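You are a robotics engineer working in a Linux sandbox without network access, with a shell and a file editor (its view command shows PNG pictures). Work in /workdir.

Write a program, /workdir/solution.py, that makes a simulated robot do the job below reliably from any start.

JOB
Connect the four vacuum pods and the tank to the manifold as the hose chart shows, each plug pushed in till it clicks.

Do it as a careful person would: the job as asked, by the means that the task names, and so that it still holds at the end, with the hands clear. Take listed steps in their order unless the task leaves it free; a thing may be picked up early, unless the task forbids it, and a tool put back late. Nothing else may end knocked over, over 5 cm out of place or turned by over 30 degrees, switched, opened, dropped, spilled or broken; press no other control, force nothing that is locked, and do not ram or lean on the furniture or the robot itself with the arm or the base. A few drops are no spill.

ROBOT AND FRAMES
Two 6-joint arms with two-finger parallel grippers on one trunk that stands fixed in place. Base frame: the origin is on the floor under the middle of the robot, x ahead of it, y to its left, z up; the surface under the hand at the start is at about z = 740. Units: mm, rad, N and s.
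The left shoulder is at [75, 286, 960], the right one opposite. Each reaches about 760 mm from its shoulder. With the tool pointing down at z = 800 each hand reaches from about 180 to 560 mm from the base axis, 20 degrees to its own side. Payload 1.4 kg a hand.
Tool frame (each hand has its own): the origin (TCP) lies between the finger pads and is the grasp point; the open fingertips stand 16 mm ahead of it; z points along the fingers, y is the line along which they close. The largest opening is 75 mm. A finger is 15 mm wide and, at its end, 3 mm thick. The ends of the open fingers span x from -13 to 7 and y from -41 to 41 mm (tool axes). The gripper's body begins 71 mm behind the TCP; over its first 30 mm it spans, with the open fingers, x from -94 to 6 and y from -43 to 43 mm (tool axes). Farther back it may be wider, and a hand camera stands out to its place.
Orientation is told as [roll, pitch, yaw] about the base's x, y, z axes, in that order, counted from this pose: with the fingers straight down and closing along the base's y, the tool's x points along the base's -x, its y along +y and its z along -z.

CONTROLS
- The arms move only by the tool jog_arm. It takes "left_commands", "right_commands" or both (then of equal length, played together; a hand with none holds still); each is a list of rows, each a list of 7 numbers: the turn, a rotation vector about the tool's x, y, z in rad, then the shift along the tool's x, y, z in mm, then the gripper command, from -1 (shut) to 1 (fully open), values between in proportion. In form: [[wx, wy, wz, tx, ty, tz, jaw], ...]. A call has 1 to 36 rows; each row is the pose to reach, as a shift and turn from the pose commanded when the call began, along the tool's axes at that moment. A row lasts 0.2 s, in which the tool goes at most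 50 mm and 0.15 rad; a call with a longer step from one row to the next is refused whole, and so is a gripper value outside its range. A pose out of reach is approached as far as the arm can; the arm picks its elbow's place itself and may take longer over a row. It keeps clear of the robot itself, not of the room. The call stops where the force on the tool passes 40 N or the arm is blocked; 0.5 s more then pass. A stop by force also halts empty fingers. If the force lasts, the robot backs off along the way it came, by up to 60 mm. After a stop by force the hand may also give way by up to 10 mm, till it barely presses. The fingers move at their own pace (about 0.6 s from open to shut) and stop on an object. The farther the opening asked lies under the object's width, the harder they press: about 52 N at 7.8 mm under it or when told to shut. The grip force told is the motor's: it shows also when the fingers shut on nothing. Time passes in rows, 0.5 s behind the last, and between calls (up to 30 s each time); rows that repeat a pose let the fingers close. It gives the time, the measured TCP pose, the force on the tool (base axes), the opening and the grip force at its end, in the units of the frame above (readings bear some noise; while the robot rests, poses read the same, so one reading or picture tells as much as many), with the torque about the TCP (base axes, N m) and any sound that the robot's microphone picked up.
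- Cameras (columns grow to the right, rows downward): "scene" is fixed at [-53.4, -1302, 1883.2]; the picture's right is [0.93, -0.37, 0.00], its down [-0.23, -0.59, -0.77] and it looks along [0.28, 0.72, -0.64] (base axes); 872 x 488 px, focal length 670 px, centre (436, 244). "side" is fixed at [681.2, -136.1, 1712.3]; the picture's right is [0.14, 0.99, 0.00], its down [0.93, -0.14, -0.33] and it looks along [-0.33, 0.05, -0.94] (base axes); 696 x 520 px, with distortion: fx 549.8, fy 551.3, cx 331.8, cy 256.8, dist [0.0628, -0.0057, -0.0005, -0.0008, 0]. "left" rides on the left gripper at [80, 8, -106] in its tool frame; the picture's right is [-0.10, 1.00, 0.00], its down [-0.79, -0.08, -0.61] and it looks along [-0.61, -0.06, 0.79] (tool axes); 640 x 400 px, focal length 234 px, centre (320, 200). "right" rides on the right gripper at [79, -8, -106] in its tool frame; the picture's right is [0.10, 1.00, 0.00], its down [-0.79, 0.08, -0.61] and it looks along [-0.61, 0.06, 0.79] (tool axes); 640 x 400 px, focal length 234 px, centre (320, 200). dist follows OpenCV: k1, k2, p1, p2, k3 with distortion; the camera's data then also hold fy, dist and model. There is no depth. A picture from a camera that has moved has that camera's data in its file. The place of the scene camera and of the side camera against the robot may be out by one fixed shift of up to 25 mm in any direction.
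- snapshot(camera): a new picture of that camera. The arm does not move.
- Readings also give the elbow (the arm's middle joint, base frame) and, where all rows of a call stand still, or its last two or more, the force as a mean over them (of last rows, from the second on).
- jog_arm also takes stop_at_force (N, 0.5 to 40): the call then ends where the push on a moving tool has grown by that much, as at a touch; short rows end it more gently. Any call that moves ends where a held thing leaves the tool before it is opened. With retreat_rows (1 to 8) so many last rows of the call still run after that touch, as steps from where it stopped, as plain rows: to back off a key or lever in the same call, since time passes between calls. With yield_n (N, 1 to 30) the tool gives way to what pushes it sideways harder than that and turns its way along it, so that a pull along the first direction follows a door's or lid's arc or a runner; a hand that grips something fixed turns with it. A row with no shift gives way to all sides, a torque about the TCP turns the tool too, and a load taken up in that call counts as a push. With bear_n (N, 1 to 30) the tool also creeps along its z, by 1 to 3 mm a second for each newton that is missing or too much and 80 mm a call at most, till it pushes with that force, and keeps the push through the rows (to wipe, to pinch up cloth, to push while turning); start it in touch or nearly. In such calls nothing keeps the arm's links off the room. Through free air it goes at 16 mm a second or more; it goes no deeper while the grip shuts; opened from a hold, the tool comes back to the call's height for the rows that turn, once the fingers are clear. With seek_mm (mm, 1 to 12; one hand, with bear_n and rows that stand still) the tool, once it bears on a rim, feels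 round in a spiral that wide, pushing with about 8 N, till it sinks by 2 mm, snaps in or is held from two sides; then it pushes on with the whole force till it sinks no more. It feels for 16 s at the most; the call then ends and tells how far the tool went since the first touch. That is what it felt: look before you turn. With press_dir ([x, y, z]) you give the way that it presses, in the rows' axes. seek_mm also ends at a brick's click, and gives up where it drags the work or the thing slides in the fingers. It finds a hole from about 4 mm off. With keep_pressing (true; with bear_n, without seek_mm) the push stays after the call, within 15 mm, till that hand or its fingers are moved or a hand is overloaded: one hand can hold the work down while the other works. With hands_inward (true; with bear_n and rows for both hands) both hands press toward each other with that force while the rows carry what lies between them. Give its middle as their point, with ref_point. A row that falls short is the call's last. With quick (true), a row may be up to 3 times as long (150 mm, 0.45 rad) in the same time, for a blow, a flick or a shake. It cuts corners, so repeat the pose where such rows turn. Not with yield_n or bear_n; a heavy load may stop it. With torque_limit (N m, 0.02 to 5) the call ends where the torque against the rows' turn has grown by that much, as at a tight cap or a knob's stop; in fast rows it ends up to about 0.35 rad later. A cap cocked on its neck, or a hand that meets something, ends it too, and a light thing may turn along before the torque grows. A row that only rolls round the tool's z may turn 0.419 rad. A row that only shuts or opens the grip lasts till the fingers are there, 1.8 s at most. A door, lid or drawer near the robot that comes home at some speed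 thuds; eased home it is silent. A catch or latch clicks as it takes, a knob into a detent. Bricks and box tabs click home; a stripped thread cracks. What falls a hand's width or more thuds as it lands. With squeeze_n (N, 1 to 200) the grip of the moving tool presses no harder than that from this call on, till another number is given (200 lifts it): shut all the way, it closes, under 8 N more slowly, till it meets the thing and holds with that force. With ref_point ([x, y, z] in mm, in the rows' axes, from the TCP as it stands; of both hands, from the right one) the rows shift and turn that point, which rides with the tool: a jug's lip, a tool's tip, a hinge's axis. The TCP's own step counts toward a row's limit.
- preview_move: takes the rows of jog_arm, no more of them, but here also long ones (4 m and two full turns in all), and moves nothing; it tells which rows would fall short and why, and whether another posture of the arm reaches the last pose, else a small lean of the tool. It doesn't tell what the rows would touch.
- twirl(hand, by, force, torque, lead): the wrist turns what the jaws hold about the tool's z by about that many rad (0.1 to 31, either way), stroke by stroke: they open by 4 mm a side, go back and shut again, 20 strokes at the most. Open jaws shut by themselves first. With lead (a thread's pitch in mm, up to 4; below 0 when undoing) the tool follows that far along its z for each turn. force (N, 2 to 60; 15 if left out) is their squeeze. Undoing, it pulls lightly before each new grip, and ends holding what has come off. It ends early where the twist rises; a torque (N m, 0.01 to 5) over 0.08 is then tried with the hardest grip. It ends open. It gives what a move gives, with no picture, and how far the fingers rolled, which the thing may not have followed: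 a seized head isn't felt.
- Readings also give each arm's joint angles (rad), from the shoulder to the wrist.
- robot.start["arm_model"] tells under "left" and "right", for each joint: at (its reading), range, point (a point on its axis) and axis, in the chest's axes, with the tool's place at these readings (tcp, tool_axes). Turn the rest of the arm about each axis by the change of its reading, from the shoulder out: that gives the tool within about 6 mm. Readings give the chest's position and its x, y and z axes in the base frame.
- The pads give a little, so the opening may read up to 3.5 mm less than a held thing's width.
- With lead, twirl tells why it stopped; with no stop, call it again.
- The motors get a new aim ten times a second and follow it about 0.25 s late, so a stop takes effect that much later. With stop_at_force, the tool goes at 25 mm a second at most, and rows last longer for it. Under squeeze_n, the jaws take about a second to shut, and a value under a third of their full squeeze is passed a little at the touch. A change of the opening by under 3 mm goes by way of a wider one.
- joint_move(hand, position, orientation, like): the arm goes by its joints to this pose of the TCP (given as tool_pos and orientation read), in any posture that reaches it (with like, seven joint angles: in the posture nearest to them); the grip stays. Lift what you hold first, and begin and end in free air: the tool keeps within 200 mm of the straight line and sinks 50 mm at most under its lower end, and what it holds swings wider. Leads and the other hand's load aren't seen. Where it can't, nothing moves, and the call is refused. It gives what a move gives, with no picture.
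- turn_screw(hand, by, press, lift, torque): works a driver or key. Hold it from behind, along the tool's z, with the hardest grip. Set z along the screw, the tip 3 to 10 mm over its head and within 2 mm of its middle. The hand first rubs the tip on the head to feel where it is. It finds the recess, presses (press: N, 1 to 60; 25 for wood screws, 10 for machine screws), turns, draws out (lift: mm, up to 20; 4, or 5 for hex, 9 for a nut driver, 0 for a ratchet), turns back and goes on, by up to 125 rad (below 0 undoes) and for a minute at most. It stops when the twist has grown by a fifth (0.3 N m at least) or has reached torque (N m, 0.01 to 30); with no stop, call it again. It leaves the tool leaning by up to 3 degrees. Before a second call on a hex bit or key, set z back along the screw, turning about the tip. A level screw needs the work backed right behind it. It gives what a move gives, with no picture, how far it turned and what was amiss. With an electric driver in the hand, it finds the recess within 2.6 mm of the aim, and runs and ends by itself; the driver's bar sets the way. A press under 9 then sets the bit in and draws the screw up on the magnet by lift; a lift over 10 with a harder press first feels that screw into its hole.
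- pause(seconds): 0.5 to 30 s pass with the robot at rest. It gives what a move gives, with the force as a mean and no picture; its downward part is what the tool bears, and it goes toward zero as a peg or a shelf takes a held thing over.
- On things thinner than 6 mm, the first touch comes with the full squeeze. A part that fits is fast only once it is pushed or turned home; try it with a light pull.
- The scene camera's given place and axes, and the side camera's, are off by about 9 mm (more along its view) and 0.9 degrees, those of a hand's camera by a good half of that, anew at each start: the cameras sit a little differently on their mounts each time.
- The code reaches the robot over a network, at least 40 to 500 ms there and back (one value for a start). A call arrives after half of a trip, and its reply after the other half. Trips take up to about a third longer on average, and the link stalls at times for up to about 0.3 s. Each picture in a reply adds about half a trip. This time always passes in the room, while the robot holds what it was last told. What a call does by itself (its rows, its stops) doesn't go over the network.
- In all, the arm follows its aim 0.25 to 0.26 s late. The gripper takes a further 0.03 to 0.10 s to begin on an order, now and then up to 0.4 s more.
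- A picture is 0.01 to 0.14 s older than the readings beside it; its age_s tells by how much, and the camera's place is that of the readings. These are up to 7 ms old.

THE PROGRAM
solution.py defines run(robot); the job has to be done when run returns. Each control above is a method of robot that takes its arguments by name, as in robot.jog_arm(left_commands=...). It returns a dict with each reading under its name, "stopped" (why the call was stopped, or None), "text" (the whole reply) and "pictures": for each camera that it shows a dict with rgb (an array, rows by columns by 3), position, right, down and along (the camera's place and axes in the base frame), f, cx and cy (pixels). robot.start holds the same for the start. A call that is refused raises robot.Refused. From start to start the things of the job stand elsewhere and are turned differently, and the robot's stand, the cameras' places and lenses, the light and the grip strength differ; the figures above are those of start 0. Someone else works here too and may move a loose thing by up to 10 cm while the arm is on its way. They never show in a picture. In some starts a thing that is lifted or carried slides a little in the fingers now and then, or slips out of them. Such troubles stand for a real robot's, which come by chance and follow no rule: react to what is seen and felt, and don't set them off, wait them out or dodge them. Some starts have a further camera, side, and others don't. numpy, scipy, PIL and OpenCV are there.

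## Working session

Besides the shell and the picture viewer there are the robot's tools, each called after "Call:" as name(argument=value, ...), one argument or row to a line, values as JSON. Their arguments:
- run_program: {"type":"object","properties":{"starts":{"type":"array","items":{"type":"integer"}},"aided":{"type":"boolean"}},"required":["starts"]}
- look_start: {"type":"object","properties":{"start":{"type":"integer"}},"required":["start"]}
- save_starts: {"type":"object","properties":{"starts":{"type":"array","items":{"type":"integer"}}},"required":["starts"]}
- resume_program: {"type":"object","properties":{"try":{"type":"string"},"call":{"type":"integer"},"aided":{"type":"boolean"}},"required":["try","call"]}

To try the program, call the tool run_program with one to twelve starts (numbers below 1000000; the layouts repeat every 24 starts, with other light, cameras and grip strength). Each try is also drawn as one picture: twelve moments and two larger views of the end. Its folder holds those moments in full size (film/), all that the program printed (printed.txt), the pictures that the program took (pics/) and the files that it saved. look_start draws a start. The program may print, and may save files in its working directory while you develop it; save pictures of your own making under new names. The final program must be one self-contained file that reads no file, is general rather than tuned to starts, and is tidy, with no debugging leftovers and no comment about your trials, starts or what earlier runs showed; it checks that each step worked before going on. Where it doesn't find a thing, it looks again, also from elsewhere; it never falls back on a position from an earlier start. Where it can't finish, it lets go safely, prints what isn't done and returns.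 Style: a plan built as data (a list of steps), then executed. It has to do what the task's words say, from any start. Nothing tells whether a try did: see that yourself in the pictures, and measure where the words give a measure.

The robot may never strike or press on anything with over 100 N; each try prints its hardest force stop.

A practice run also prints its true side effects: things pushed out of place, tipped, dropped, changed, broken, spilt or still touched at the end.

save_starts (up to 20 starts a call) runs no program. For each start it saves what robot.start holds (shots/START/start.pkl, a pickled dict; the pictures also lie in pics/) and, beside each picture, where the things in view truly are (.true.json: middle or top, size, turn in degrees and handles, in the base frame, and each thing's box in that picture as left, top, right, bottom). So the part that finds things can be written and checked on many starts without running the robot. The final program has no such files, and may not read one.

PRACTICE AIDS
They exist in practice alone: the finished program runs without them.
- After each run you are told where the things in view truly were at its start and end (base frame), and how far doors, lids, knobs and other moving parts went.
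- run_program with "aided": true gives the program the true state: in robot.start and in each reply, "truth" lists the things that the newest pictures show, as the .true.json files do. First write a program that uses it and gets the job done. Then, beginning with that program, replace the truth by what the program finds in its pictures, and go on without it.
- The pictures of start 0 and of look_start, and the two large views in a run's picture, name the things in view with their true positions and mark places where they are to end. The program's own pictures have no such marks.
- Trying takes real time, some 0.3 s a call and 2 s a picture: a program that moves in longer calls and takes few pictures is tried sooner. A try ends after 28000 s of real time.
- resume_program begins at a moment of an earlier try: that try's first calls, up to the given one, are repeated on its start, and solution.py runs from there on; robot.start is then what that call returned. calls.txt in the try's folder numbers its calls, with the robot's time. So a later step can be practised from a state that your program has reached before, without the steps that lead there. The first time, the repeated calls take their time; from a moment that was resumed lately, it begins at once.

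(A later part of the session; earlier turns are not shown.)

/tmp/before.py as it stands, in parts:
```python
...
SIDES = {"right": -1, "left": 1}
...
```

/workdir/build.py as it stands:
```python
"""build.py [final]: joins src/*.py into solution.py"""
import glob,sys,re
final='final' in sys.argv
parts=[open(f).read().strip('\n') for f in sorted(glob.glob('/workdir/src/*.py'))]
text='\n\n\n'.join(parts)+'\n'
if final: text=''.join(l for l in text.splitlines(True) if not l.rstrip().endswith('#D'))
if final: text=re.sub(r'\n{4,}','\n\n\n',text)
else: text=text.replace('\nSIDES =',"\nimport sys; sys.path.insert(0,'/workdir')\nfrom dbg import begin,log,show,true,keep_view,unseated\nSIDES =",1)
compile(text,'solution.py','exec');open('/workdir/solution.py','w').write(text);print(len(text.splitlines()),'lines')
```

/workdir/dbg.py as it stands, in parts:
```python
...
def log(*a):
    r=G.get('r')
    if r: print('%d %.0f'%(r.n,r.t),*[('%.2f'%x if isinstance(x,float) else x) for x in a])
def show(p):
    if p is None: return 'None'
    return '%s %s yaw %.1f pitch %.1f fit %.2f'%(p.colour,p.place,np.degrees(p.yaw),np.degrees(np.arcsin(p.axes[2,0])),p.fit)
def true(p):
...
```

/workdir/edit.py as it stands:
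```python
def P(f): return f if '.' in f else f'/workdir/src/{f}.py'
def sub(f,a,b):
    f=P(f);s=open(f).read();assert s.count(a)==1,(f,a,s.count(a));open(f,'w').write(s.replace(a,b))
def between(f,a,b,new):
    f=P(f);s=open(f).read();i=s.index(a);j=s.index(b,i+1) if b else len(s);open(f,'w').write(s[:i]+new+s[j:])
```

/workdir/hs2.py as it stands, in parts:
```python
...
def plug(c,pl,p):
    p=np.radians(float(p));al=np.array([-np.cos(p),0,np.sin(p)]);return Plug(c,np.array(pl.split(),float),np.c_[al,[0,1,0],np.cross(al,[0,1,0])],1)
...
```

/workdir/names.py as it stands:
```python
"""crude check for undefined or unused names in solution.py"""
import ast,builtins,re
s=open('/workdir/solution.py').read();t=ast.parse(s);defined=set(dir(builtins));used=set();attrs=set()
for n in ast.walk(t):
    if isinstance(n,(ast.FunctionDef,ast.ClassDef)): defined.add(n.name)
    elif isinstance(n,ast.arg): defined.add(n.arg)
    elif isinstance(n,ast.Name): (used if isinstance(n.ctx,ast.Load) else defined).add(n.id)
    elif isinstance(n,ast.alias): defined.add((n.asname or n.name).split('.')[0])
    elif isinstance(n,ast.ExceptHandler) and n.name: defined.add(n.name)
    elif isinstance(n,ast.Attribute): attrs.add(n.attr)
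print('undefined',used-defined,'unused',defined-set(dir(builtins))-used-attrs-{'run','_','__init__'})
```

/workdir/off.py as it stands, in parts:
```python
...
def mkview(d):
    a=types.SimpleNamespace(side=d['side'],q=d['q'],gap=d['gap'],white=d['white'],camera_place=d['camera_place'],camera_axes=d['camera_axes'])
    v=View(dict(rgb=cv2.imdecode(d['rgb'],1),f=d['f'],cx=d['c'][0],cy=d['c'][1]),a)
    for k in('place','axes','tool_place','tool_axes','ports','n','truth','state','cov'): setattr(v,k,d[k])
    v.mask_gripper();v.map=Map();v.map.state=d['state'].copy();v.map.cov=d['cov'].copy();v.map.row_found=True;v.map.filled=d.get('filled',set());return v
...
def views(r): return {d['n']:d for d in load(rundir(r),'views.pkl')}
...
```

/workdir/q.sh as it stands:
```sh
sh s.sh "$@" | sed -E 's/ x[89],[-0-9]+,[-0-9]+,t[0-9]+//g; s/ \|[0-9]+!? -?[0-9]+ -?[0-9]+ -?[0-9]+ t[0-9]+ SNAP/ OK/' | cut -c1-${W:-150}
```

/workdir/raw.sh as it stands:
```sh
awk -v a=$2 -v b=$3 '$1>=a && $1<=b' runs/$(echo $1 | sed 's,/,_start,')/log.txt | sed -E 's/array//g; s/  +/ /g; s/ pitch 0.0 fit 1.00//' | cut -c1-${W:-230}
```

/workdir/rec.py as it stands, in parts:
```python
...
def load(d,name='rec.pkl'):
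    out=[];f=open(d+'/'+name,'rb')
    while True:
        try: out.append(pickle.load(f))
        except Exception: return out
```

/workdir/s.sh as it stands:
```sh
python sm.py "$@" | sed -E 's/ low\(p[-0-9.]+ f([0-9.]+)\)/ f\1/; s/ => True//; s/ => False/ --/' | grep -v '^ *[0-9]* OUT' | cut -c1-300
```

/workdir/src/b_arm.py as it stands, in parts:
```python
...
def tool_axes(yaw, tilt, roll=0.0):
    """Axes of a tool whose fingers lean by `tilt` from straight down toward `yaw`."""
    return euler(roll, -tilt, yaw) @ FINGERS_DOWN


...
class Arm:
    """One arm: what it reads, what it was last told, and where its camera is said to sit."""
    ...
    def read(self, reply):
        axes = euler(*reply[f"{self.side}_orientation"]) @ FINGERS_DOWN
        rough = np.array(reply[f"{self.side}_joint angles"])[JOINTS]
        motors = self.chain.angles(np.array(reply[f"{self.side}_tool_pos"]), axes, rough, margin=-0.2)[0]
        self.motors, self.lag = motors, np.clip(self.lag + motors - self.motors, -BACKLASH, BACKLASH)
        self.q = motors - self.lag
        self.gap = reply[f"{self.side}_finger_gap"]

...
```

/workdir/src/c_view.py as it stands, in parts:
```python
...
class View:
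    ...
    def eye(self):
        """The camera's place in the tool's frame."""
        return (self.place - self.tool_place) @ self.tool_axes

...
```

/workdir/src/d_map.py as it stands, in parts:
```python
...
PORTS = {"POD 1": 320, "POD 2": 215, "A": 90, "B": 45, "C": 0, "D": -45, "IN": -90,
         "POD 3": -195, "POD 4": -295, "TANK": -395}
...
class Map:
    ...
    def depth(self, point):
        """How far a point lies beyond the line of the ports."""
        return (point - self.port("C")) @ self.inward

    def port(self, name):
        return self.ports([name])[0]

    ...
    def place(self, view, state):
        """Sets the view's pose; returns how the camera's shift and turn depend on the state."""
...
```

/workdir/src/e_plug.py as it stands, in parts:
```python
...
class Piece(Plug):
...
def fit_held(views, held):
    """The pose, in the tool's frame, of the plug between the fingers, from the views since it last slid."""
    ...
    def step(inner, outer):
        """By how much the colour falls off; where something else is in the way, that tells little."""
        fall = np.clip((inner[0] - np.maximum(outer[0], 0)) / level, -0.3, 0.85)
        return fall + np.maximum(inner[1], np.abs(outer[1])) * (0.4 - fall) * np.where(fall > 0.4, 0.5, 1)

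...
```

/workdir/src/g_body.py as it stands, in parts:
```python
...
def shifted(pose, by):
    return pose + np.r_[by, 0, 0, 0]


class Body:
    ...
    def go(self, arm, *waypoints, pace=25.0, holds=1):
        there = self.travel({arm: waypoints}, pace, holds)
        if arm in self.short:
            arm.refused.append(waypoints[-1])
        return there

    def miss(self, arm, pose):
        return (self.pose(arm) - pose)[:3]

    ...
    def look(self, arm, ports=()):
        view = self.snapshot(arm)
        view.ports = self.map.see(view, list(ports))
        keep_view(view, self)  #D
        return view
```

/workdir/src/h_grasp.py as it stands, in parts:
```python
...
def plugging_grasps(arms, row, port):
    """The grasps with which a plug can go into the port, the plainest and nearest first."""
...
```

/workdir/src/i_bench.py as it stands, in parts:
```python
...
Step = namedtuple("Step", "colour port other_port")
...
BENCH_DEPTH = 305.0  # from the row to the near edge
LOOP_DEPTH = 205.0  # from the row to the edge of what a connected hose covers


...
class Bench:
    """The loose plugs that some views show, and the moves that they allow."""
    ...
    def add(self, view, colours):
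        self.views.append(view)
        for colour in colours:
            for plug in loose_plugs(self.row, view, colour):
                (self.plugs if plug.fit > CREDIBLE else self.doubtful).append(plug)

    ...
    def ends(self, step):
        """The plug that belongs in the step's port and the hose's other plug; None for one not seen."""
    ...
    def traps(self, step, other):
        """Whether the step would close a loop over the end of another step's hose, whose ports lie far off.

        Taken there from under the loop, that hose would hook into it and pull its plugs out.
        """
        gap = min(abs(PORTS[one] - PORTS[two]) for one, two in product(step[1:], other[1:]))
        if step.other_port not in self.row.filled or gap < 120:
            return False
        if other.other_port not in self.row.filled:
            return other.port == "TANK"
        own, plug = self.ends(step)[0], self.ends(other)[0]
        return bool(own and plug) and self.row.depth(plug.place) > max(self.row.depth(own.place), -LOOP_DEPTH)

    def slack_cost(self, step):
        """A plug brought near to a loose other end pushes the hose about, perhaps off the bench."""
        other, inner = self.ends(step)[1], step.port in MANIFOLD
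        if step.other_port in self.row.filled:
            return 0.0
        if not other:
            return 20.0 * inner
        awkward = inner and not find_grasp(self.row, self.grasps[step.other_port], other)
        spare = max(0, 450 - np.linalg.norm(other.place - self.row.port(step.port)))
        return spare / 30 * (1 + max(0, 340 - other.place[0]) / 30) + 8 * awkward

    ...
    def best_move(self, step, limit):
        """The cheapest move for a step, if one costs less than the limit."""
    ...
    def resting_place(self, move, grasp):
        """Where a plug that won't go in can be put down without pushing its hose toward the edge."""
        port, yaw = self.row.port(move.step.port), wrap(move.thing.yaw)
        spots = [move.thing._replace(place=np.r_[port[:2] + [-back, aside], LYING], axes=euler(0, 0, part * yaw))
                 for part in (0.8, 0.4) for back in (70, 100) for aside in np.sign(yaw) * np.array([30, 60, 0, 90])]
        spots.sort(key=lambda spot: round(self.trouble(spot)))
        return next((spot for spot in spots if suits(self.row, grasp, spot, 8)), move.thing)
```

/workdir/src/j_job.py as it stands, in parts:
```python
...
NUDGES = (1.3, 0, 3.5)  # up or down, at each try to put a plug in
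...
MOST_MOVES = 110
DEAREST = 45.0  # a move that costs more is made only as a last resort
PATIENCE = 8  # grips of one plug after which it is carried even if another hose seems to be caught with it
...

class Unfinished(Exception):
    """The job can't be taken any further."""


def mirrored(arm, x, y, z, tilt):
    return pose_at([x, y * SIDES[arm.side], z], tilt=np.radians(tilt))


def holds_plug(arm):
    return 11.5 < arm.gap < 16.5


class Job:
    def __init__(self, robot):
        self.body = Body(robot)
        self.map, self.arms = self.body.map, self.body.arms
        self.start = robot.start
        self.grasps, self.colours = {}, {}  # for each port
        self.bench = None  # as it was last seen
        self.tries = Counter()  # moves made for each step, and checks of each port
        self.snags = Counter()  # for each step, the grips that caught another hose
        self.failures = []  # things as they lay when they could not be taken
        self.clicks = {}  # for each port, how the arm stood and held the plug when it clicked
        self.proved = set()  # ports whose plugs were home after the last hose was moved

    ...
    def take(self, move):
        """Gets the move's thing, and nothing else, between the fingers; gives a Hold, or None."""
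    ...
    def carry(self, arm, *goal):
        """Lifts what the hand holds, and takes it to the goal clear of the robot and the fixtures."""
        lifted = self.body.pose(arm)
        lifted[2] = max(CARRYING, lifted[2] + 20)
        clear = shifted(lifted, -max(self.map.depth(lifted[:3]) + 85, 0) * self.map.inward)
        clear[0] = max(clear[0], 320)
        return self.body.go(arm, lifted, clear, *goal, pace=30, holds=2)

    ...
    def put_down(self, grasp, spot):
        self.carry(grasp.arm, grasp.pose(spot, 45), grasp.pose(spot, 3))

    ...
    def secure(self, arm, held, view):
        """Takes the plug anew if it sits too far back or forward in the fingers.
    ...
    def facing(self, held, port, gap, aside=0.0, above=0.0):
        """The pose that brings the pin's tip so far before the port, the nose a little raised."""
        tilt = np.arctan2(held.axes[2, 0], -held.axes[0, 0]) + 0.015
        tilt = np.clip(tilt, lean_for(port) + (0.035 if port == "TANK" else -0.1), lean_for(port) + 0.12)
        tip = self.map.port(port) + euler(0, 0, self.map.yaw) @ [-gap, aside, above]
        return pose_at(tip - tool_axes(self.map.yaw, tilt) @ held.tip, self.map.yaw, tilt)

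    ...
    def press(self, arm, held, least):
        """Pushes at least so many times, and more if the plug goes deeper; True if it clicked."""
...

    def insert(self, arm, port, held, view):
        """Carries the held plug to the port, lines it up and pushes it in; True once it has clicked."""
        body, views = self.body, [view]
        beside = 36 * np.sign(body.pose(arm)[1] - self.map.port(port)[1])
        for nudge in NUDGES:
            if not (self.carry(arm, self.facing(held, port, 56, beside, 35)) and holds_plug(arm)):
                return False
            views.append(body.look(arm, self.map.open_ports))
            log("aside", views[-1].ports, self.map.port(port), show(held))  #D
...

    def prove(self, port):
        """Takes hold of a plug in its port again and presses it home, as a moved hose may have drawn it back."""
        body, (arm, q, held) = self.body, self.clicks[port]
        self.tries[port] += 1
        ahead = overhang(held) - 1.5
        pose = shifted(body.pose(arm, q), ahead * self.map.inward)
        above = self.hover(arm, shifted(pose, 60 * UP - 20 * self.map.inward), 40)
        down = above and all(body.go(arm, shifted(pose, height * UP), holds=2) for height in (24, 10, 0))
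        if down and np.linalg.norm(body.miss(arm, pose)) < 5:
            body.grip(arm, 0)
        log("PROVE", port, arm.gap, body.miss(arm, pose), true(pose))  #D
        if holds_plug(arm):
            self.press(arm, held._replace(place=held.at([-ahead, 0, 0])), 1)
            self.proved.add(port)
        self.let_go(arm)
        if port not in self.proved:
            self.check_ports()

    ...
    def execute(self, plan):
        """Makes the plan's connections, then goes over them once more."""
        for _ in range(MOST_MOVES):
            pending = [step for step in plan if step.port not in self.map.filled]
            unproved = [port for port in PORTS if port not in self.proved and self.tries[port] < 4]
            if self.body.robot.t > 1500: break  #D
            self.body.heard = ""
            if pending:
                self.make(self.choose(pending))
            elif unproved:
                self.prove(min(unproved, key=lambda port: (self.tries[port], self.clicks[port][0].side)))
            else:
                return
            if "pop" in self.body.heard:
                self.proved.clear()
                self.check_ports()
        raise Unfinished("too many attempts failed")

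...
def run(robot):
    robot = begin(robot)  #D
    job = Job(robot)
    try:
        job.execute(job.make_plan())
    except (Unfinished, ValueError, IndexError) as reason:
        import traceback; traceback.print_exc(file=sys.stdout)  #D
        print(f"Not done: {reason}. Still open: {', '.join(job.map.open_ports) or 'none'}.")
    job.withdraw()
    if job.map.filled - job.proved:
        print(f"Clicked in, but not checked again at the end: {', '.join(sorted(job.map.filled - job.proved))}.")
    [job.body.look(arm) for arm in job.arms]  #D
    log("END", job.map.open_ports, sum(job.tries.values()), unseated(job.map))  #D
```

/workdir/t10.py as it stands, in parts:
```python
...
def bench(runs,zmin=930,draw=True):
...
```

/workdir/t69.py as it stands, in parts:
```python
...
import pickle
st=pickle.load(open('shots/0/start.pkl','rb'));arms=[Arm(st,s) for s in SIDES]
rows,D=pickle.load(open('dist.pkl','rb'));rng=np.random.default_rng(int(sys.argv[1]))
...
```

```bash
cd /workdir && cat > /tmp/e.py <<'E'
import sys; sys.path.insert(0,'/workdir')
from edit import *
sub('i_bench','''        gap = min(abs(PORTS[one] - PORTS[two]) for one, two in product(step[1:], other[1:]))
        if step.other_port not in self.row.filled or gap < 120:
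''','''        right, left = sorted(sorted((PORTS[each.port], PORTS[each.other_port])) for each in (step, other))
        if step.other_port not in self.row.filled or left[0] - right[1] < 100:
''')
E
python /tmp/e.py && python build.py && python names.py; cat > t71.py <<'E'
"""t71.py run:n ... which steps trap which"""
from off import *
import pickle
st=pickle.load(open('shots/0/start.pkl','rb'));arms=[Arm(st,s) for s in SIDES]
CH={'green':('POD 4','C'),'blue':('POD 2','D'),'red':('POD 3','A'),'black':('TANK','IN'),'yellow':('POD 1','B')}
plan=[Step(c,a,b) for c,(p,q) in CH.items() for a,b in((p,q),(q,p))]
for a in sys.argv[1:]:
  r,ns=a.split(':');V=views(r.replace('/','_start'))
  for n in map(int,ns.split(',')):
    ms=[max(m for m in V if m<=n+1 and V[m]['gap']>70)]
    while max([m for m in V if m<ms[-1]])>=ms[-1]-2 and V[max([m for m in V if m<ms[-1]])]['gap']>70 and len(ms)<6: ms.append(max([m for m in V if m<ms[-1]]))
    vs=[mkview(V[m]) for m in ms if V[m]['tool_axes'][0,2]<.3];m=vs[0].map
    G={p:plugging_grasps(arms,m,p) for p in PORTS};b=Bench(m,G,arms,[])
    for v in vs: b.add(v,{'yellow','black'})
    S=[s for s in plan if s.port not in m.filled and s.colour in('yellow','black')]
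    print(r,n,len(vs),[(s.port,b.ends(s)[0] and '%d %d'%(-m.depth(b.ends(s)[0].place),b.ends(s)[0].place[1]-m.port('C')[1]),(lambda c:c and '%s %.1f'%(c.action,c.cost))(b.best_move(s,45))) for s in S],'first:',[o.port for s,o in permutations(S,2) if b.traps(s,o)])
E
python t71.py 037/173:148,204 037/221:164 037/149:153 037/153:300,337; grep -h "MOVE yellow B" runs/037_start{185,257,157,197,245}/log.txt | cut -c1-60
```

```text
1838 lines
undefined set() unused set()
037/173 148 2 [('TANK', '212 -156', 'shift 6.1'), ('IN', '94 343', 'connect 30.7'), ('B', '184 -121', 'connect 1.4')] first: ['TANK']
037/173 204 2 [('IN', '104 53', 'connect 3.0'), ('B', '173 -110', 'connect 2.2')] first: ['IN']
037/221 164 2 [('IN', '113 64', 'connect 4.0'), ('B', '191 -125', 'connect 1.0')] first: ['IN']
037/149 153 2 [('IN', '84 53', 'connect 3.0'), ('B', '167 -86', 'connect 2.5')] first: ['IN']
037/153 300 4 [('IN', '202 57', 'connect 1.6'), ('B', '155 -118', 'connect 0.2')] first: ['B']
037/153 337 6 [('IN', '195 44', 'connect 0.0'), ('B', None, 'shift 13.6')] first: []
261 369 MOVE yellow B left Plug yellow [ 245.0 -182.0  747.4
263 381 MOVE yellow B left Plug yellow [ 245.0 -179.0  747.4
241 336 MOVE yellow B left Plug yellow [ 278.0 -175.0  747.4
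293 492 MOVE yellow B left Plug yellow [363.0 -95.0 747.4] y
298 449 MOVE yellow B left Plug yellow [371.0 -85.0 747.4] y
```

```bash
cd /workdir && cat > /tmp/e.py <<'E'
import sys; sys.path.insert(0,'/workdir')
from edit import *
sub('i_bench','''        own, plug = self.ends(step)[0], self.ends(other)[0]
        return bool(own and plug) and self.row.depth(plug.place) > max(self.row.depth(own.place), -LOOP_DEPTH)
''','''        own, theirs = (-self.row.depth(plug.place) if plug else 0 for plug, _ in map(self.ends, (step, other)))
        return theirs < min(own, LOOP_DEPTH)
''')
E
python /tmp/e.py && python build.py && python names.py; python t71.py 037/153:300,337 037/185:261 037/197:293 037/245:298; python tv.py 037/153:228,300,337,369,402,427 037/197:293 037/245:298 037/185:261; sh raw.sh 037/153 300 337 | cut -c1-200
```

```text
1838 lines
undefined set() unused set()
037/153 300 4 [('IN', '202 57', 'connect 1.6'), ('B', '155 -118', 'connect 0.2')] first: ['B']
037/153 337 6 [('IN', '195 44', 'connect 0.0'), ('B', None, 'shift 13.6')] first: ['B']
037/185 261 2 [('IN', '246 17', 'connect 0.0'), ('B', '216 -96', 'connect 0.0')] first: []
037/197 293 4 [('IN', '183 52', 'connect 4.2'), ('B', '153 -114', 'connect 0.4')] first: ['B']
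037/245 298 4 [('IN', None, 'shift 15.2'), ('B', '145 -103', 'connect 0.4')] first: ['IN']
300 472 seen yellow (357 -136 -75 0.62); black (307 40 115 0.71) 
300 472 option B 0.18 0 Plug None
300 472 MOVE yellow B left Plug yellow [ 357.0 -136.0 747.4] yaw -75.4 pitch 0.0 fit 0.62 0.18
303 480 high yellow [ 358.0 -143.0 747.4] yaw -69.2 pitch 0.0 fit 0.56 (0.6108652381980153, 0, 0, False)
305 482 low yellow [ 358.3 -141.3 748.4] yaw -72.9 pitch 0.4 fit 0.54 0.24 TRUE 366 -143 747 t90
308 486 down [-0.8 1.6 0.5] TRUE 366 -143 747 t90
309 487 gap 14.40
310 487 grip yellow [-6.4 0.0 16.1] yaw -180.0 pitch 34.2 fit 0.54 -> yellow [-4.3 -0.4 15.4] yaw 180.0 pitch 32.5 fit 0.15 SNARED -0.11
315 493 high yellow [ 360.0 -150.0 747.4] yaw -84.6 pitch 0.0 fit 0.54 (0.6108652381980153, 0, 0, False)
317 496 low yellow [ 356.9 -140.5 749.6] yaw -73.4 pitch -0.5 fit 0.64 0.20 TRUE 365 -143 747 t90
317 496 brush {-1: 0.2802197802197802, 1: 0.15384615384615385} 1 [21.1 6.3 0.0]
325 506 down [ 4.5 -4.2 4.4] TRUE 351 -150 747 t90
326 508 gap 0.20
328 511 RESULT B False False
331 514 seen yellow ; black (314 27 111 0.70) 
334 518 seen yellow ; black (314 27 111 0.70) 
337 522 seen yellow ; black (314 27 111 0.70) 
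337 522 option B 13.55 2 Piece [-12.8 54.5 0.0 0.0]
337 522 option IN 0.00 9 Plug None
337 522 MOVE black IN right Plug black [314.0 27.0 747.4] yaw 110.8 pitch 0.0 fit 0.70 0.00
```

View /workdir/v/a.png

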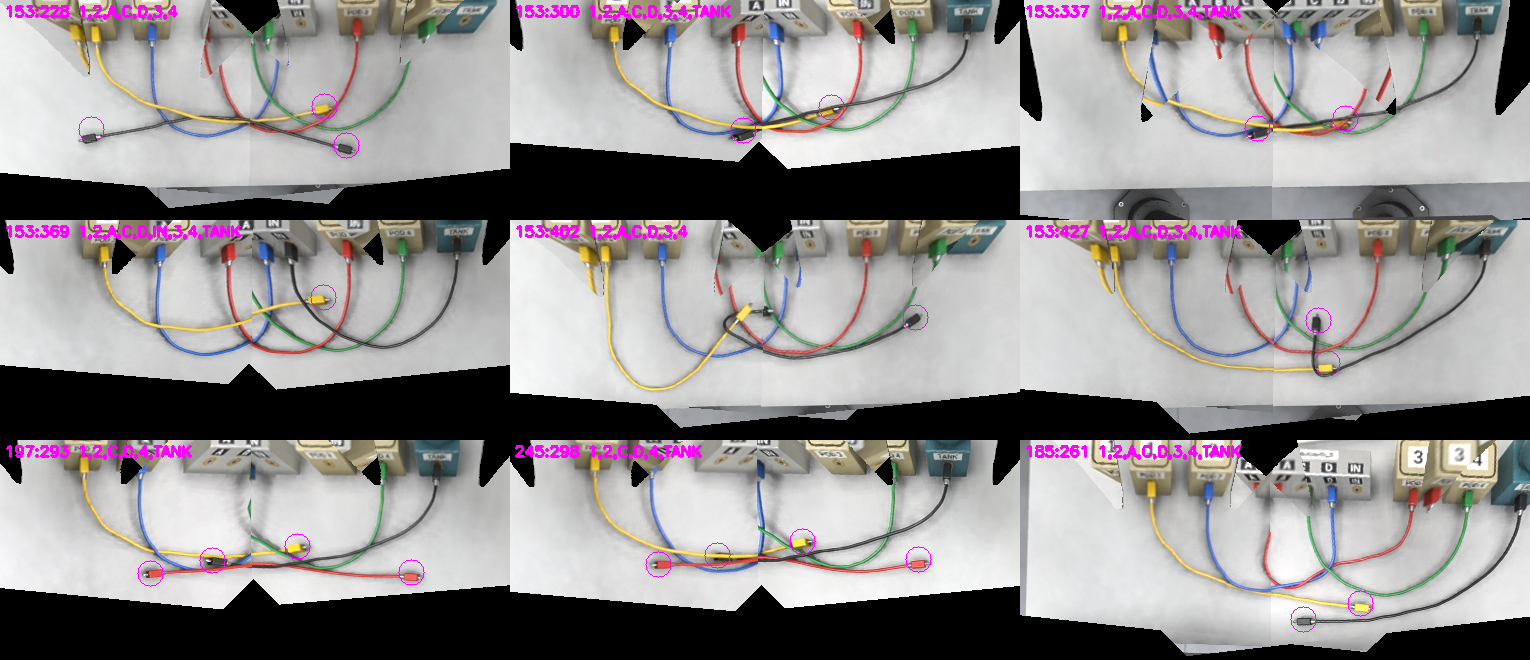

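```bash
cd /workdir && cat > /tmp/e.py <<'E'
import sys; sys.path.insert(0,'/workdir')
from edit import *
between('i_bench','''        if other.other_port not in self.row.filled:
            return other.port == "TANK"''','''    def slack_cost''','''        loose = other.other_port not in self.row.filled
        own, theirs = self.ends(step)[0], self.ends(other)[loose]
        if not (own and theirs) or loose and other.port != "TANK":
            return False
        return self.row.depth(theirs.place) > self.row.depth(own.place) - 35 * loose

''')
sub('i_bench','''LOOP_DEPTH = 205.0  # from the row to the edge of what a connected hose covers
''','')
E
python /tmp/e.py && python build.py && python names.py; sed -n '/def traps/,/def slack_cost/p' src/i_bench.py; python t71.py 037/153:228,300,337 037/185:236,261 037/197:293 037/245:298 037/173:148,204 036/137:284 035/113:324 036/125:240,268 035/109:209; cat dbg.py off.py
```

```text
1838 lines
undefined set() unused set()
    def traps(self, step, other):
        """Whether the step would close a loop over the end of another step's hose, whose ports lie far off.

        Taken there from under the loop, that hose would hook into it and pull its plugs out.
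        """
        right, left = sorted(sorted((PORTS[each.port], PORTS[each.other_port])) for each in (step, other))
        if step.other_port not in self.row.filled or left[0] - right[1] < 100:
            return False
        loose = other.other_port not in self.row.filled
        own, theirs = self.ends(step)[0], self.ends(other)[loose]
        if not (own and theirs) or loose and other.port != "TANK":
            return False
        return self.row.depth(theirs.place) > self.row.depth(own.place) - 35 * loose

    def slack_cost(self, step):
037/153 228 2 [('TANK', '232 -173', 'shift 5.7'), ('IN', '201 335', 'connect 30.3'), ('B', '152 -126', 'connect 0.0')] first: []
037/153 300 4 [('IN', '202 57', 'connect 1.6'), ('B', '155 -118', 'connect 0.2')] first: ['B']
037/153 337 6 [('IN', '195 44', 'connect 0.0'), ('B', None, 'shift 13.6')] first: []
037/185 236 2 [('TANK', '172 -279', 'connect 0.0'), ('IN', '230 239', 'connect 18.2'), ('B', '214 -99', 'connect 1.9')] first: ['TANK']
037/185 261 2 [('IN', '246 17', 'connect 0.0'), ('B', '216 -96', 'connect 0.0')] first: ['B']
037/197 293 4 [('IN', '183 52', 'connect 4.2'), ('B', '153 -114', 'connect 0.4')] first: ['B']
037/245 298 4 [('IN', None, 'shift 15.2'), ('B', '145 -103', 'connect 0.4')] first: []
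037/173 148 2 [('TANK', '212 -156', 'shift 6.1'), ('IN', '94 343', 'connect 30.7'), ('B', '184 -121', 'connect 1.4')] first: ['TANK']
037/173 204 2 [('IN', '104 53', 'connect 3.0'), ('B', '173 -110', 'connect 2.2')] first: ['IN']
036/137 284 2 [('TANK', '172 -277', 'connect 0.0'), ('IN', '227 238', 'connect 18.2'), ('B', '218 -93', 'connect 1.6')] first: ['TANK']
035/113 324 2 [('TANK', '174 -278', 'connect 0.0'), ('IN', '253 235', 'connect 20.6'), ('B', '223 -91', 'connect 3.7')] first: ['TANK']
036/125 240 4 [('TANK', '226 -171', 'shift 7.0'), ('IN', '101 330', 'connect 26.6'), ('POD 1', '109 -12', 'connect 0.0'), ('B', '109 -494', 'connect 10.8')] first: []
036/125 268 4 [('TANK', '235 -171', 'shift 5.9'), ('IN', '99 326', 'connect 27.8'), ('POD 1', '51 -167', 'connect 0.0')] first: []
035/109 209 2 [('TANK', '253 -224', 'connect 2.1'), ('IN', '264 290', 'connect 20.7'), ('B', '222 -97', 'connect 0.9')] first: []
"""dev only hooks, imported by the debug build"""
import pickle,sys,os,time,numpy as np,cv2
from rec import Rec
np.set_printoptions(suppress=True,linewidth=220,precision=1,floatmode='fixed',legacy='1.25')
G={}
def begin(robot):
    r=Rec(robot);G['r']=r;G['v']=open('views.pkl','wb')
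    if 'arm_model' not in r.start:
        st=pickle.load(open('/workdir/shots/0/start.pkl','rb'));s=dict(r.pause(seconds=.5));s['arm_model']=st['arm_model'];s['pictures']={}
        for k in('left','right'): s['pictures'][k]=r.snapshot(camera=k)['pictures'][k]
        r.start=s
    return r
def log(*a):
    r=G.get('r')
    if r: print('%d %.0f'%(r.n,r.t),*[('%.2f'%x if isinstance(x,float) else x) for x in a])
def show(p):
    if p is None: return 'None'
    return '%s %s yaw %.1f pitch %.1f fit %.2f'%(p.colour,p.place,np.degrees(p.yaw),np.degrees(np.arcsin(p.axes[2,0])),p.fit)
def true(p):
    r=G.get('r');place=p.place if hasattr(p,'place') else p[:3]
    T=[t for t in (r.truth or []) if 'plug' in t['name'] and (not hasattr(p,'colour') or p.colour in t['name'])]
    if not T: return ''
    t=min(T,key=lambda t:np.linalg.norm(np.array(t['centre'])-place));c=np.array(t['centre'])
    if not hasattr(p,'colour') and 'row' in G:
        d=c-[*G['row'],772];d[1]-=min((320,215,90,45,0,-45,-90,-195,-295,-395),key=lambda y:abs(y-d[1]));d[0]+=22
        return 'REL %d %d %d t%s'%(*d,t['tilt'])
    return 'TRUE %d %d %d t%s'%(*c,t['tilt'])
def keep_view(v,body):
    r=G['r'];a=v.arm;x,y=body.map.state[36:38]
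    G['row']=(min((420,470,520),key=lambda k:abs(k-x)),min((-125,-75,-25,25,75,125),key=lambda k:abs(k-y+x*body.map.yaw)))
    pickle.dump(dict(n=r.n,side=a.side,q=v.q,gap=v.gap,place=v.place,axes=v.axes,tool_place=v.tool_place,tool_axes=v.tool_axes,white=a.white,state=body.map.state.copy(),cov=body.map.cov.copy(),
      camera_place=a.camera_place,camera_axes=a.camera_axes,ports=v.ports,f=v.focus,c=v.centre+.5,truth=r.truth,filled=set(body.map.filled),rgb=cv2.imencode('.png',np.clip(v.rgb*a.white+.5,0,255).astype(np.uint8))[1]),G['v']);G['v'].flush()

def unseated(m):
    r=G['r'];x,y=G['row'];o=[]
    P={"POD 1": 320, "POD 2": 215, "A": 90, "B": 45, "C": 0, "D": -45, "IN": -90,"POD 3": -195, "POD 4": -295, "TANK": -395}
    for t in r.truth or []:
        if 'plug' not in t['name']: continue
        c=t['centre']
        for p in m.filled:
            if abs(c[1]-y-P[p])<5 and abs(c[2]-771)<6 and x-30<c[0]<x-15.5: o.append('%s dx%d'%(p,c[0]-x+22))
        if c[2]<735: o.append('%s z%d'%(t['name'].split()[0],c[2]))
    return 'OUT '+' '.join(o) if o else ''
"""offline helpers"""
import glob,sys,time,json,types
from rec import load,unpack
from mont import mont
from dbg import show
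log=lambda *a:None
keep_view=log;true=unseated=lambda p:''
exec(''.join(open(f).read()+'\n' for f in sorted(glob.glob('/workdir/src/*.py'))))
np.set_printoptions(suppress=True,linewidth=200,precision=2)
def bgr(v,g=200): return np.clip(v.rgb[...,::-1]*g,0,255).astype(np.uint8).copy()
def mkview(d):
    a=types.SimpleNamespace(side=d['side'],q=d['q'],gap=d['gap'],white=d['white'],camera_place=d['camera_place'],camera_axes=d['camera_axes'])
    v=View(dict(rgb=cv2.imdecode(d['rgb'],1),f=d['f'],cx=d['c'][0],cy=d['c'][1]),a)
    for k in('place','axes','tool_place','tool_axes','ports','n','truth','state','cov'): setattr(v,k,d[k])
    v.mask_gripper();v.map=Map();v.map.state=d['state'].copy();v.map.cov=d['cov'].copy();v.map.row_found=True;v.map.filled=d.get('filled',set());return v
def rundir(r): return glob.glob(f'/workdir/runs/*{r}')[0] if not r.startswith('/') else r
def views(r): return {d['n']:d for d in load(rundir(r),'views.pkl')}
def zoom(v,centre,size,k,pts=(),mask=False,g=200):
    c=np.round(centre).astype(int);x0,y0=c[0]-size[0]//2,c[1]-size[1]//2
    M=np.array([[k,0,-k*x0+(k-1)/2],[0,k,-k*y0+(k-1)/2]],float);im=cv2.warpAffine(bgr(v,g),M,(int(size[0]*k),int(size[1]*k)),flags=cv2.INTER_CUBIC)
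    if mask:
        m=cv2.warpAffine(v.blind,M,im.shape[1::-1],flags=cv2.INTER_NEAREST).astype(np.uint8);im[cv2.morphologyEx(m,cv2.MORPH_GRADIENT,np.ones((2,2)))>0]=(255,255,0)
    for P,col in pts:
        for p in np.reshape(P,(-1,2)):
            if np.isfinite(p).all(): cv2.circle(im,tuple((M@np.r_[p,1]).round().astype(int)),1,col,-1)
    return im
```

```bash
cd /workdir && cat > t72.py <<'E'
"""connect moves with a MISS or pop after the grip"""
import glob,re,sys,numpy as np
n=0
for f in sorted(sum([glob.glob('runs/%s_start*/log.txt'%r) for r in sys.argv[1:]],[])):
    cur=None
    for l in open(f):
        w=l.split()
        if len(w)<3: continue
        k=w[2]
        if k=='MOVE': head=[f[5:-8].replace('_start','/'),w[0],re.search(r'MOVE \w+ (POD \d|\w+) ',l).group(1),'LAY'*(' TO ' in l)+('p' if 'Piece' in l else '')];cur=[];n+=1
        if cur is None: continue
        if k in('grip','aside','slit','high','gap'): cur.append(k[0])
        if k=='MISS': cur.append('M(%s)'%' '.join('%d'%float(x) for x in re.findall(r'-?\d+\.\d*',l)[-3:]))
        if k=='HEARD' and 'pop' in l: cur.append('POP')
        if k=='STOPPED': cur.append('S')
        if k=='RESULT':
            s=' '.join(cur);s=s[s.rfind('h'):] if 'POP' not in s[:s.rfind('h')] else s
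            if 'POP' in s or ('M(' in s and 'a' in s): print(*head,s,w[-1])
            cur=None
print(n)
E
python t72.py 033 035 036 037
```

```text
033/1 280 D  h g g a s M(8 11 9) True
033/49 286 IN  h g g a s M(13 0 4) True
033/73 270 D  h g g a s M(8 12 5) True
033/95 249 TANK  h g g POP a s S a s M(-13 0 -6) M(-19 2 -12) M(-25 -1 -15) M(-31 -3 -16) S a s M(10 -1 8) True
035/108 189 TANK  h S g g POP a s M(-16 0 -9) S a s M(-13 1 -8) S False
035/110 189 A LAYp h g POP False
035/110 402 D  h g g M(-8 6 -6) a s M(10 -1 4) True
035/111 190 IN  h g g a s M(12 2 5) a s True
035/113 155 D  h S g g M(-6 -18 -5) a POP M(2 18 4) s True
035/113 221 POD 3  h g g a s M(-11 -1 -5) S a s S a s True
035/113 374 IN  h g g a s M(10 0 6) a s True
035/115 239 TANK LAYp h g POP False
036/121 71 POD 3  h g g a s M(12 2 8) a s True
036/121 202 TANK  h g g a s M(13 -1 9) a s True
036/121 239 IN  h g g a s M(13 5 1) True
036/121 287 D  h g g a s M(15 3 7) a s M(10 10 6) True
036/125 338 TANK  h g g M(-5 10 -3) a M(-4 11 -3) s M(10 -10 6) True
036/137 334 IN  h g g M(0 20 0) a POP M(-11 -12 -4) s True
036/137 869 POD 1 LAYp h g POP False
037/153 369 B  h g g M(15 -31 9) POP M(-23 26 -1) M(13 -3 -6) False
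037/161 155 D  h g g a s a s M(12 4 5) a s True
037/173 123 POD 1  h g g M(-6 -7 -7) a s True
037/173 288 IN  h g g M(0 27 2) POP M(-10 -12 0) M(7 -10 -9) False
037/173 640 IN LAYp h g POP M(-8 -6 -6) False
037/221 249 IN  h g g M(5 11 5) a s True
773
```

```bash
cd /workdir && cat src/b_arm.py | sed -n '60,128p'; sed -n '1,45p' src/d_map.py; cat rec.py; head -3 runs/036_start137/calls.txt | cut -c1-200; sed -n '326,336p' runs/036_start137/calls.txt | cut -c1-120
```

```text
            q = np.clip(q + step * min(1, 0.4 / np.abs(step).max()), self.low + margin, self.high - margin)
        return q, np.linalg.norm(error)

    def posture(self, pose):
        """Joint angles for a pose that lies well inside the arm's range, elbow up; else None."""
        axes = tool_axes(*pose[3:])
        wrist = pose[:3] - 200 * axes[:, 2] - self.points[0]
        swing = np.arctan2(wrist[1], wrist[0])
        if abs(swing) > 1.75 or abs(swing - pose[3]) > 2.5:
            return None
        guess = np.array([swing, 0.5, 1.8, 0.6, 1.57, np.clip(swing - pose[3], -2, 2)])
        q, miss = self.angles(pose[:3], axes, guess, margin=np.array([0.1, 0.1, 0.2, 0.06, 0.2, 0.1]))
        return q if miss < 1 else None


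class Arm:
    """One arm: what it reads, what it was last told, and where its camera is said to sit."""

    def __init__(self, start, side):
        self.side, self.chain = side, Chain(start, side)
        self.motors, self.lag = np.array(start[f"{side}_joint angles"])[JOINTS], np.zeros(6)
        self.q = self.gap = None
        self.read(start)
        self.aim, self.slack, self.opening = self.q, np.zeros(6), WIDE_OPEN
        self.refused = []  # poses that the robot would not take it to
        picture, (place, axes) = start["pictures"][side], self.chain.pose(self.q)
        camera = Rotation.from_matrix(np.array([picture["right"], picture["down"], picture["along"]]).T)
        self.camera_place, self.camera_axes = (picture["position"] - place) @ axes, axes.T @ camera.as_matrix()
        self.white = bench_white(picture["rgb"])

    def read(self, reply):
        axes = euler(*reply[f"{self.side}_orientation"]) @ FINGERS_DOWN
        rough = np.array(reply[f"{self.side}_joint angles"])[JOINTS]
        motors = self.chain.angles(np.array(reply[f"{self.side}_tool_pos"]), axes, rough, margin=-0.2)[0]
        self.motors, self.lag = motors, np.clip(self.lag + motors - self.motors, -BACKLASH, BACKLASH)
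        self.q = motors - self.lag
        self.gap = reply[f"{self.side}_finger_gap"]

    def lead(self, postures):
        """The aims that bring the links through these postures in spite of sag, friction and backlash."""
        aims, q, aim, slack, lag = [], self.q, self.aim, self.slack, self.lag
        for posture in postures:
            sense = np.sign(posture - q) * (np.abs(posture - q) > STILL)
            way, take_up = (posture - q) * np.abs(sense), (BACKLASH * sense - lag) * np.abs(sense)
            step = way + take_up + 0.8 * (PLAY * sense - slack) * np.abs(sense)
            q, aim, slack, lag = q + way, aim + step, np.clip(slack + step, -PLAY, PLAY), lag + take_up
            self.motors = np.where(np.abs(q - postures[-1]) > 0.012, q, self.motors)
            aims.append(np.clip(aim, self.chain.low + 0.005, self.chain.high - 0.005))
        return aims

    def in_steps(self, aims):
        """The aims, with others put between where one row would be too long."""
        steps = []
        for last, aim in zip([self.aim] + aims, aims):
            (a, a_axes), (b, b_axes) = self.chain.pose(last), self.chain.pose(aim)
            count = int(max(np.linalg.norm(b - a) / 48, np.linalg.norm(turn_of(b_axes @ a_axes.T)) / 0.142)) + 1
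            steps += [last + (aim - last) * (k + 1) / count for k in range(count)]
        return steps

    def rows(self, aims):
        """The rows of one jog_arm call for these aims."""
        origin, origin_axes = self.chain.pose(self.aim)
        jaw = 2 * self.opening / WIDE_OPEN - 1
        return [np.r_[turn_of(origin_axes.T @ axes), (place - origin) @ origin_axes, jaw].tolist()
                for place, axes in map(self.chain.pose, aims)]

    def told(self, aims):
        for aim in aims:
            self.aim, self.slack = aim, np.clip(self.slack + aim - self.aim, -PLAY, PLAY)
# ---------------------------------------------------------------- the fixtures and the arms' errors

# The ports from the robot's left to its right, as they stand and as the chart draws them,
# with their places along the row.
PORTS = {"POD 1": 320, "POD 2": 215, "A": 90, "B": 45, "C": 0, "D": -45, "IN": -90,
         "POD 3": -195, "POD 4": -295, "TANK": -395}
MANIFOLD = ("A", "B", "C", "D", "IN")
PORT_HEIGHT = TABLE + 31


class Map:
    """Kalman filter over each arm's errors and the place of the row of ports.

    An arm has 18 states: fixed joint offsets, joint offsets that wander with the posture,
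    and the shift and turn of the camera on its mount. The row has three: x, y and yaw.
    """

    BASE = {"right": 0, "left": 18}
    WANDER = 0.004

    def __init__(self):
        arm = [0.03] * 6 + [self.WANDER] * 6 + [3.5, 3.5, 7] + [0.01] * 3
        self.state = np.r_[np.zeros(36), 500, 0, 0]
        self.cov = np.diag(np.square(arm + arm + [80, 200, 0.03]))
        self.last_posture = {}
        self.row_found = False
        self.filled = set()

    @property
    def open_ports(self):
        return [name for name in PORTS if name not in self.filled]

    @property
    def yaw(self):
        return self.state[38]

    @property
    def inward(self):
        return heading(self.yaw)

    def depth(self, point):
        """How far a point lies beyond the line of the ports."""
        return (point - self.port("C")) @ self.inward

    def port(self, name):
"""dev only: records every call with its reply"""
import pickle,sys,time,cv2,numpy as np
def pack(r,pics=True):
    r=dict(r);r['text']=r.get('text','')[:0]+'|'.join(l for l in r.get('text','').splitlines() if not l.startswith(('left_','right_','truth','chest')))[:900]
    r['pictures']={k:{**p,'rgb':cv2.imencode('.png',p['rgb'])[1] if pics else None} for k,p in r.get('pictures',{}).items() if k in('left','right')}
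    return r
def unpack(r):
    r=dict(r);r['pictures']={k:{**p,'rgb':cv2.imdecode(p['rgb'],1)} for k,p in r['pictures'].items()};return r
class Rec:
    def __init__(s,robot):
        s.r=robot;s.start=robot.start;s.Refused=robot.Refused;s.f=open('rec.pkl','wb');s.n=0;s.last=robot.start;s.t=0;s.truth=None
        pickle.dump(('start',{},pack(robot.start)),s.f);sys.stdout=open('log.txt','w',1)
    def __getattr__(s,name):
        def f(**kw):
            r=getattr(s.r,name)(**kw);s.n+=1;s.last=r;s.t=r.get('t',s.t);s.truth=r.get('truth',s.truth);pickle.dump((name,kw,pack(r,False)),s.f);s.f.flush()
            if r.get('heard'): print('%d %.0f'%(s.n,s.t),'HEARD',r['heard'])
            return r
        return f
def load(d,name='rec.pkl'):
    out=[];f=open(d+'/'+name,'rb')
    while True:
        try: out.append(pickle.load(f))
        except Exception: return out
1 3.1 s jog_arm
2 3.3 s snapshot
3 3.5 s snapshot
326 455.3 s jog_arm
327 456.6 s jog_arm
328 457.6 s jog_arm
329 461.3 s jog_arm
330 462.1 s jog_arm
331 463.8 s jog_arm
332 466.7 s jog_arm
333 466.9 s snapshot
334 467.3 s snapshot
335 468.8 s jog_arm
336 472.9 s jog_arm
```

```bash
cd /workdir && cat >> dbg.py <<'E'

CASES=[('036_start137',334),('037_start153',369),('037_start173',288),('035_start113',155),('037_start173',204),('037_start221',249),('037_start149',331)]
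def restore(job,ns):
    """when resumed: take the map from the try's recorded views"""
    from rec import load
    r=G['r'];t=r.start.get('t',0)
    if t<50: return
    def gap(c):
        line=open('/workdir/runs/%s/calls.txt'%c[0]).read().splitlines()[c[1]-1];return abs(float(line.split()[1])-t)
    run,n=min(CASES,key=gap);print('RESUMED',run,n,t)
    V=[d for d in load('/workdir/runs/'+run,'views.pkl') if d['n']<=n];m=job.map
    m.state,m.cov,m.filled,m.row_found=V[-1]['state'].copy(),V[-1]['cov'].copy(),set(V[-1]['filled']),True
    for a in job.arms:
        d=[d for d in V if d['side']==a.side][-1];a.camera_place,a.camera_axes,a.white=d['camera_place'],d['camera_axes'],d['white']
    CH={'green':('POD 4','C'),'blue':('POD 2','D'),'yellow':('POD 1','B'),'black':('TANK','IN'),'red':('POD 3','A')}
    job.colours={p:c for c,ps in CH.items() for p in ps};job.grasps={p:ns['plugging_grasps'](job.arms,m,p) for p in ns['PORTS']}
    for p in ns['PORTS']: job.tries[p]=4
    job.make_plan=lambda:[ns['Step'](c,a,b) for c,(p,q) in CH.items() for a,b in((p,q),(q,p))]
    G['end']=t+420
def overdue(): return G['r'].t>G.get('end',1500)
E
cat > /tmp/e.py <<'E'
import sys; sys.path.insert(0,'/workdir')
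from edit import *
sub('j_job','''    job = Job(robot)
''','''    job = Job(robot)
    restore(job, globals())  #D
''')
sub('j_job','if self.body.robot.t > 1500: break  #D','if overdue(): break  #D')
between('j_job','''    def insert(self, arm, port, held, view):''','''    def prove(self, port):''','''    def insert(self, arm, port, held, view, leeway):
        """Carries the held plug to the port, lines it up and pushes it in; True once it has clicked.

        Raises Hooked where the hose holds the hand back by more than the leeway.
        """
        def check(pose, leeway):
            if np.linalg.norm(body.miss(arm, pose)) > leeway:
                raise Hooked
            return holds_plug(arm)

        body, views = self.body, [view]
        beside = 36 * np.sign(body.pose(arm)[1] - self.map.port(port)[1])
        for nudge in NUDGES:
            waiting = self.facing(held, port, 56, beside, 35)
            if not self.carry(arm, waiting) & check(waiting, leeway):
                return False
            views.append(body.look(arm, self.map.open_ports))
            log("aside", views[-1].ports, self.map.port(port), show(held))  #D
            sighting = self.facing(held, port, 42, views[-1].eye[1] / 2, -7 if port == "TANK" else -2)
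            there = body.go(arm, shifted(sighting, -10 * self.map.inward)) and body.go(arm, sighting, holds=2)
            if not there & check(sighting, leeway + 4):
                return False
            views.append(body.look(arm, self.map.open_ports))
            held = fit_held(views[-3:], held)
            log("slit", port in views[-1].ports, len(views[-1].ports), self.map.port(port), show(held), body.miss(arm, self.facing(held, port, 0)), true(body.pose(arm)))  #D
            if held.fit < 0.07:
                return False
            # Along the camera's line of sight, the pin meets the hole even if its distance is misjudged.
            sight = tool_axes(*self.facing(held, port, 0)[3:]) @ (held.tip - views[-1].eye)
            for gap in (22, 13, 6, -3):
                pose = self.facing(held, port, gap, 0, nudge - gap * sight[2] / (sight @ self.map.inward))
                body.go(arm, pose)
                log("near", gap, body.miss(arm, pose), true(pose))  #D
                if gap > 0 and np.linalg.norm(body.miss(arm, pose)) > 11:
                    return False
            if self.press(arm, held, 2):
                self.clicks[port] = arm, arm.q, held
                return True
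            body.go(arm, shifted(pose, -30 * self.map.inward))
        return False

    def connect(self, move):
        """Takes a plug and puts it into its port; one that won't go in is laid down again."""
        arm, port, hold = move.grasps[0].arm, move.step.port, self.take(move)
        secured = hold and self.secure(arm, hold.held, hold.view)
        if not secured:
            return False
        plain = hold.grasp._replace(skew=0, roll=0)
        try:
            if self.insert(arm, port, *secured, LEEWAY + 3 * self.hooks[move.step]):
                self.map.filled.add(port)
            elif holds_plug(arm):
                self.put_down(plain, self.bench.resting_place(move, plain))
        except Hooked:
            # The plug goes back the way it came, and counts as hard to take until its hose has been drawn free.
            log("STOPPED hooked")  #D
            self.hooks[move.step] += 1
            self.failures += 4 * [hold.thing]
            self.put_down(hold.grasp, hold.thing)
        return True

''')
sub('j_job','''class Unfinished(Exception):
    """The job can't be taken any further."""
''','''class Unfinished(Exception):
    """The job can't be taken any further."""


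class Hooked(Exception):
    """The hose of the plug in hand has hooked into another one."""
''')
sub('j_job','''DEAREST = 45.0''','''LEEWAY = 15.0  # by which a hose may hold the hand back before it is likely to pull a plug out
DEAREST = 45.0''')
sub('j_job','''        self.failures = []  #''','''        self.hooks = Counter()  # for each step, the times that its hose held the hand back
        self.failures = []  #''')
E
python /tmp/e.py; cat build.py; python build.py && python names.py
```

```text
"""build.py [final]: joins src/*.py into solution.py"""
import glob,sys,re
final='final' in sys.argv
parts=[open(f).read().strip('\n') for f in sorted(glob.glob('/workdir/src/*.py'))]
text='\n\n\n'.join(parts)+'\n'
if final: text=''.join(l for l in text.splitlines(True) if not l.rstrip().endswith('#D'))
if final: text=re.sub(r'\n{4,}','\n\n\n',text)
else: text=text.replace('\nSIDES =',"\nimport sys; sys.path.insert(0,'/workdir')\nfrom dbg import begin,log,show,true,keep_view,unseated\nSIDES =",1)
compile(text,'solution.py','exec');open('/workdir/solution.py','w').write(text);print(len(text.splitlines()),'lines')
1861 lines
undefined {'overdue', 'restore'} unused set()
```

```bash
cd /workdir && sed -i 's/import begin,log/import restore,overdue,begin,log/' build.py && cat > /tmp/e.py <<'E'
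import sys; sys.path.insert(0,'/workdir')
from edit import *
sub('j_job','''            self.put_down(hold.grasp, hold.thing)
''','''            for height in (70, 3):
                self.body.go(arm, hold.grasp.pose(hold.thing, height))
''')
E
python /tmp/e.py; python build.py && python names.py; sed -n '369p' runs/037_start153/calls.txt; sed -n '288p' runs/037_start173/calls.txt
```

```text
1862 lines
undefined set() unused set()
369 570.0 s snapshot
288 430.5 s snapshot
```

Call:
resume_program(
  try="037_start173",
  call=288,
  aided=true,
)

```text
start 173: the program crashed; ended at 425 s after 0 calls; force stops 0; side effects: none; picture: runs/038_start173/film.png
truly, at the start (base frame, mm): red hose middle [396.0, -44.0, 747.0]; red hose plug middle [379.0, 216.0, 749.0], turned -169.0 degrees; red hose plug middle [384.0, -305.0, 748.0], turned -8.0 degrees; yellow hose middle [440.0, -181.0, 745.0]; yellow hose plug middle [493.0, 75.0, 748.0], turned -103.0 degrees; yellow hose plug middle [383.0, -437.0, 747.0], turned 73.0 degrees; green hose middle [475.0, -49.0, 744.0]; green hose plug middle [478.0, 213.0, 747.0], turned 99.0 degrees; green hose plug middle [472.0, -311.0, 747.0], turned 64.0 degrees; blue hose middle [405.0, 99.0, 744.0]; blue hose plug middle [382.0, 359.0, 747.0], turned 76.0 degrees; blue hose plug middle [427.0, -162.0, 747.0], turned 98.0 degrees; black hose middle [383.0, 113.0, 746.0]; black hose plug middle [432.0, 370.0, 747.0], turned -60.0 degrees; black hose plug middle [340.0, -145.0, 747.0], turned 148.0 degrees
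truly, at the end (base frame, mm): red hose middle [355.0, 7.0, 748.0]; red hose plug middle [347.0, 262.0, 748.0], turned -163.0 degrees; red hose plug middle [314.0, -249.0, 747.0], turned -9.0 degrees; yellow hose middle [395.0, 154.0, 753.0]; yellow hose plug middle [506.0, 344.0, 772.0], turned 93.0 degrees; yellow hose plug middle [389.0, -101.0, 748.0], turned 4.0 degrees; green hose middle [395.0, -124.0, 754.0]; green hose plug middle [506.0, 26.0, 772.0], turned 85.0 degrees; green hose plug middle [507.0, -270.0, 772.0], turned 159.0 degrees; blue hose middle [360.0, 85.0, 748.0]; blue hose plug middle [506.0, 240.0, 771.0], turned 4.0 degrees; blue hose plug middle [337.0, -163.0, 748.0], turned 90.0 degrees; black hose middle [384.0, 63.0, 747.0]; black hose plug middle [422.0, 321.0, 747.0], turned 28.0 degrees; black hose plug middle [369.0, -197.0, 748.0], turned -85.0 degrees; fitting pack middle [780.0, -370.0, 760.0], turned -88.0 degrees
Traceback (most recent call last):
  File "solution.py", line 1851, in run
    job = Job(robot)
  File "solution.py", line 1402, in __init__
    self.body = Body(robot)
                ~~~~^^^^^^^
  File "solution.py", line 902, in __init__
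    self.arms = [Arm(robot.start, side) for side in SIDES]
                 ~~~^^^^^^^^^^^^^^^^^^^
  File "solution.py", line 127, in __init__
    picture, (place, axes) = start["pictures"][side], self.chain.pose(self.q)
                             ~~~~~~~~~~~~~~~~~^^^^^^
KeyError: 'right'
```

```bash
cd /workdir; ls -t runs | head -3; r=$(ls -t runs | head -1); sh q.sh $r | cut -c1-150
```

```text
038_start173
037_start173
037_start149
== 038_start173
```

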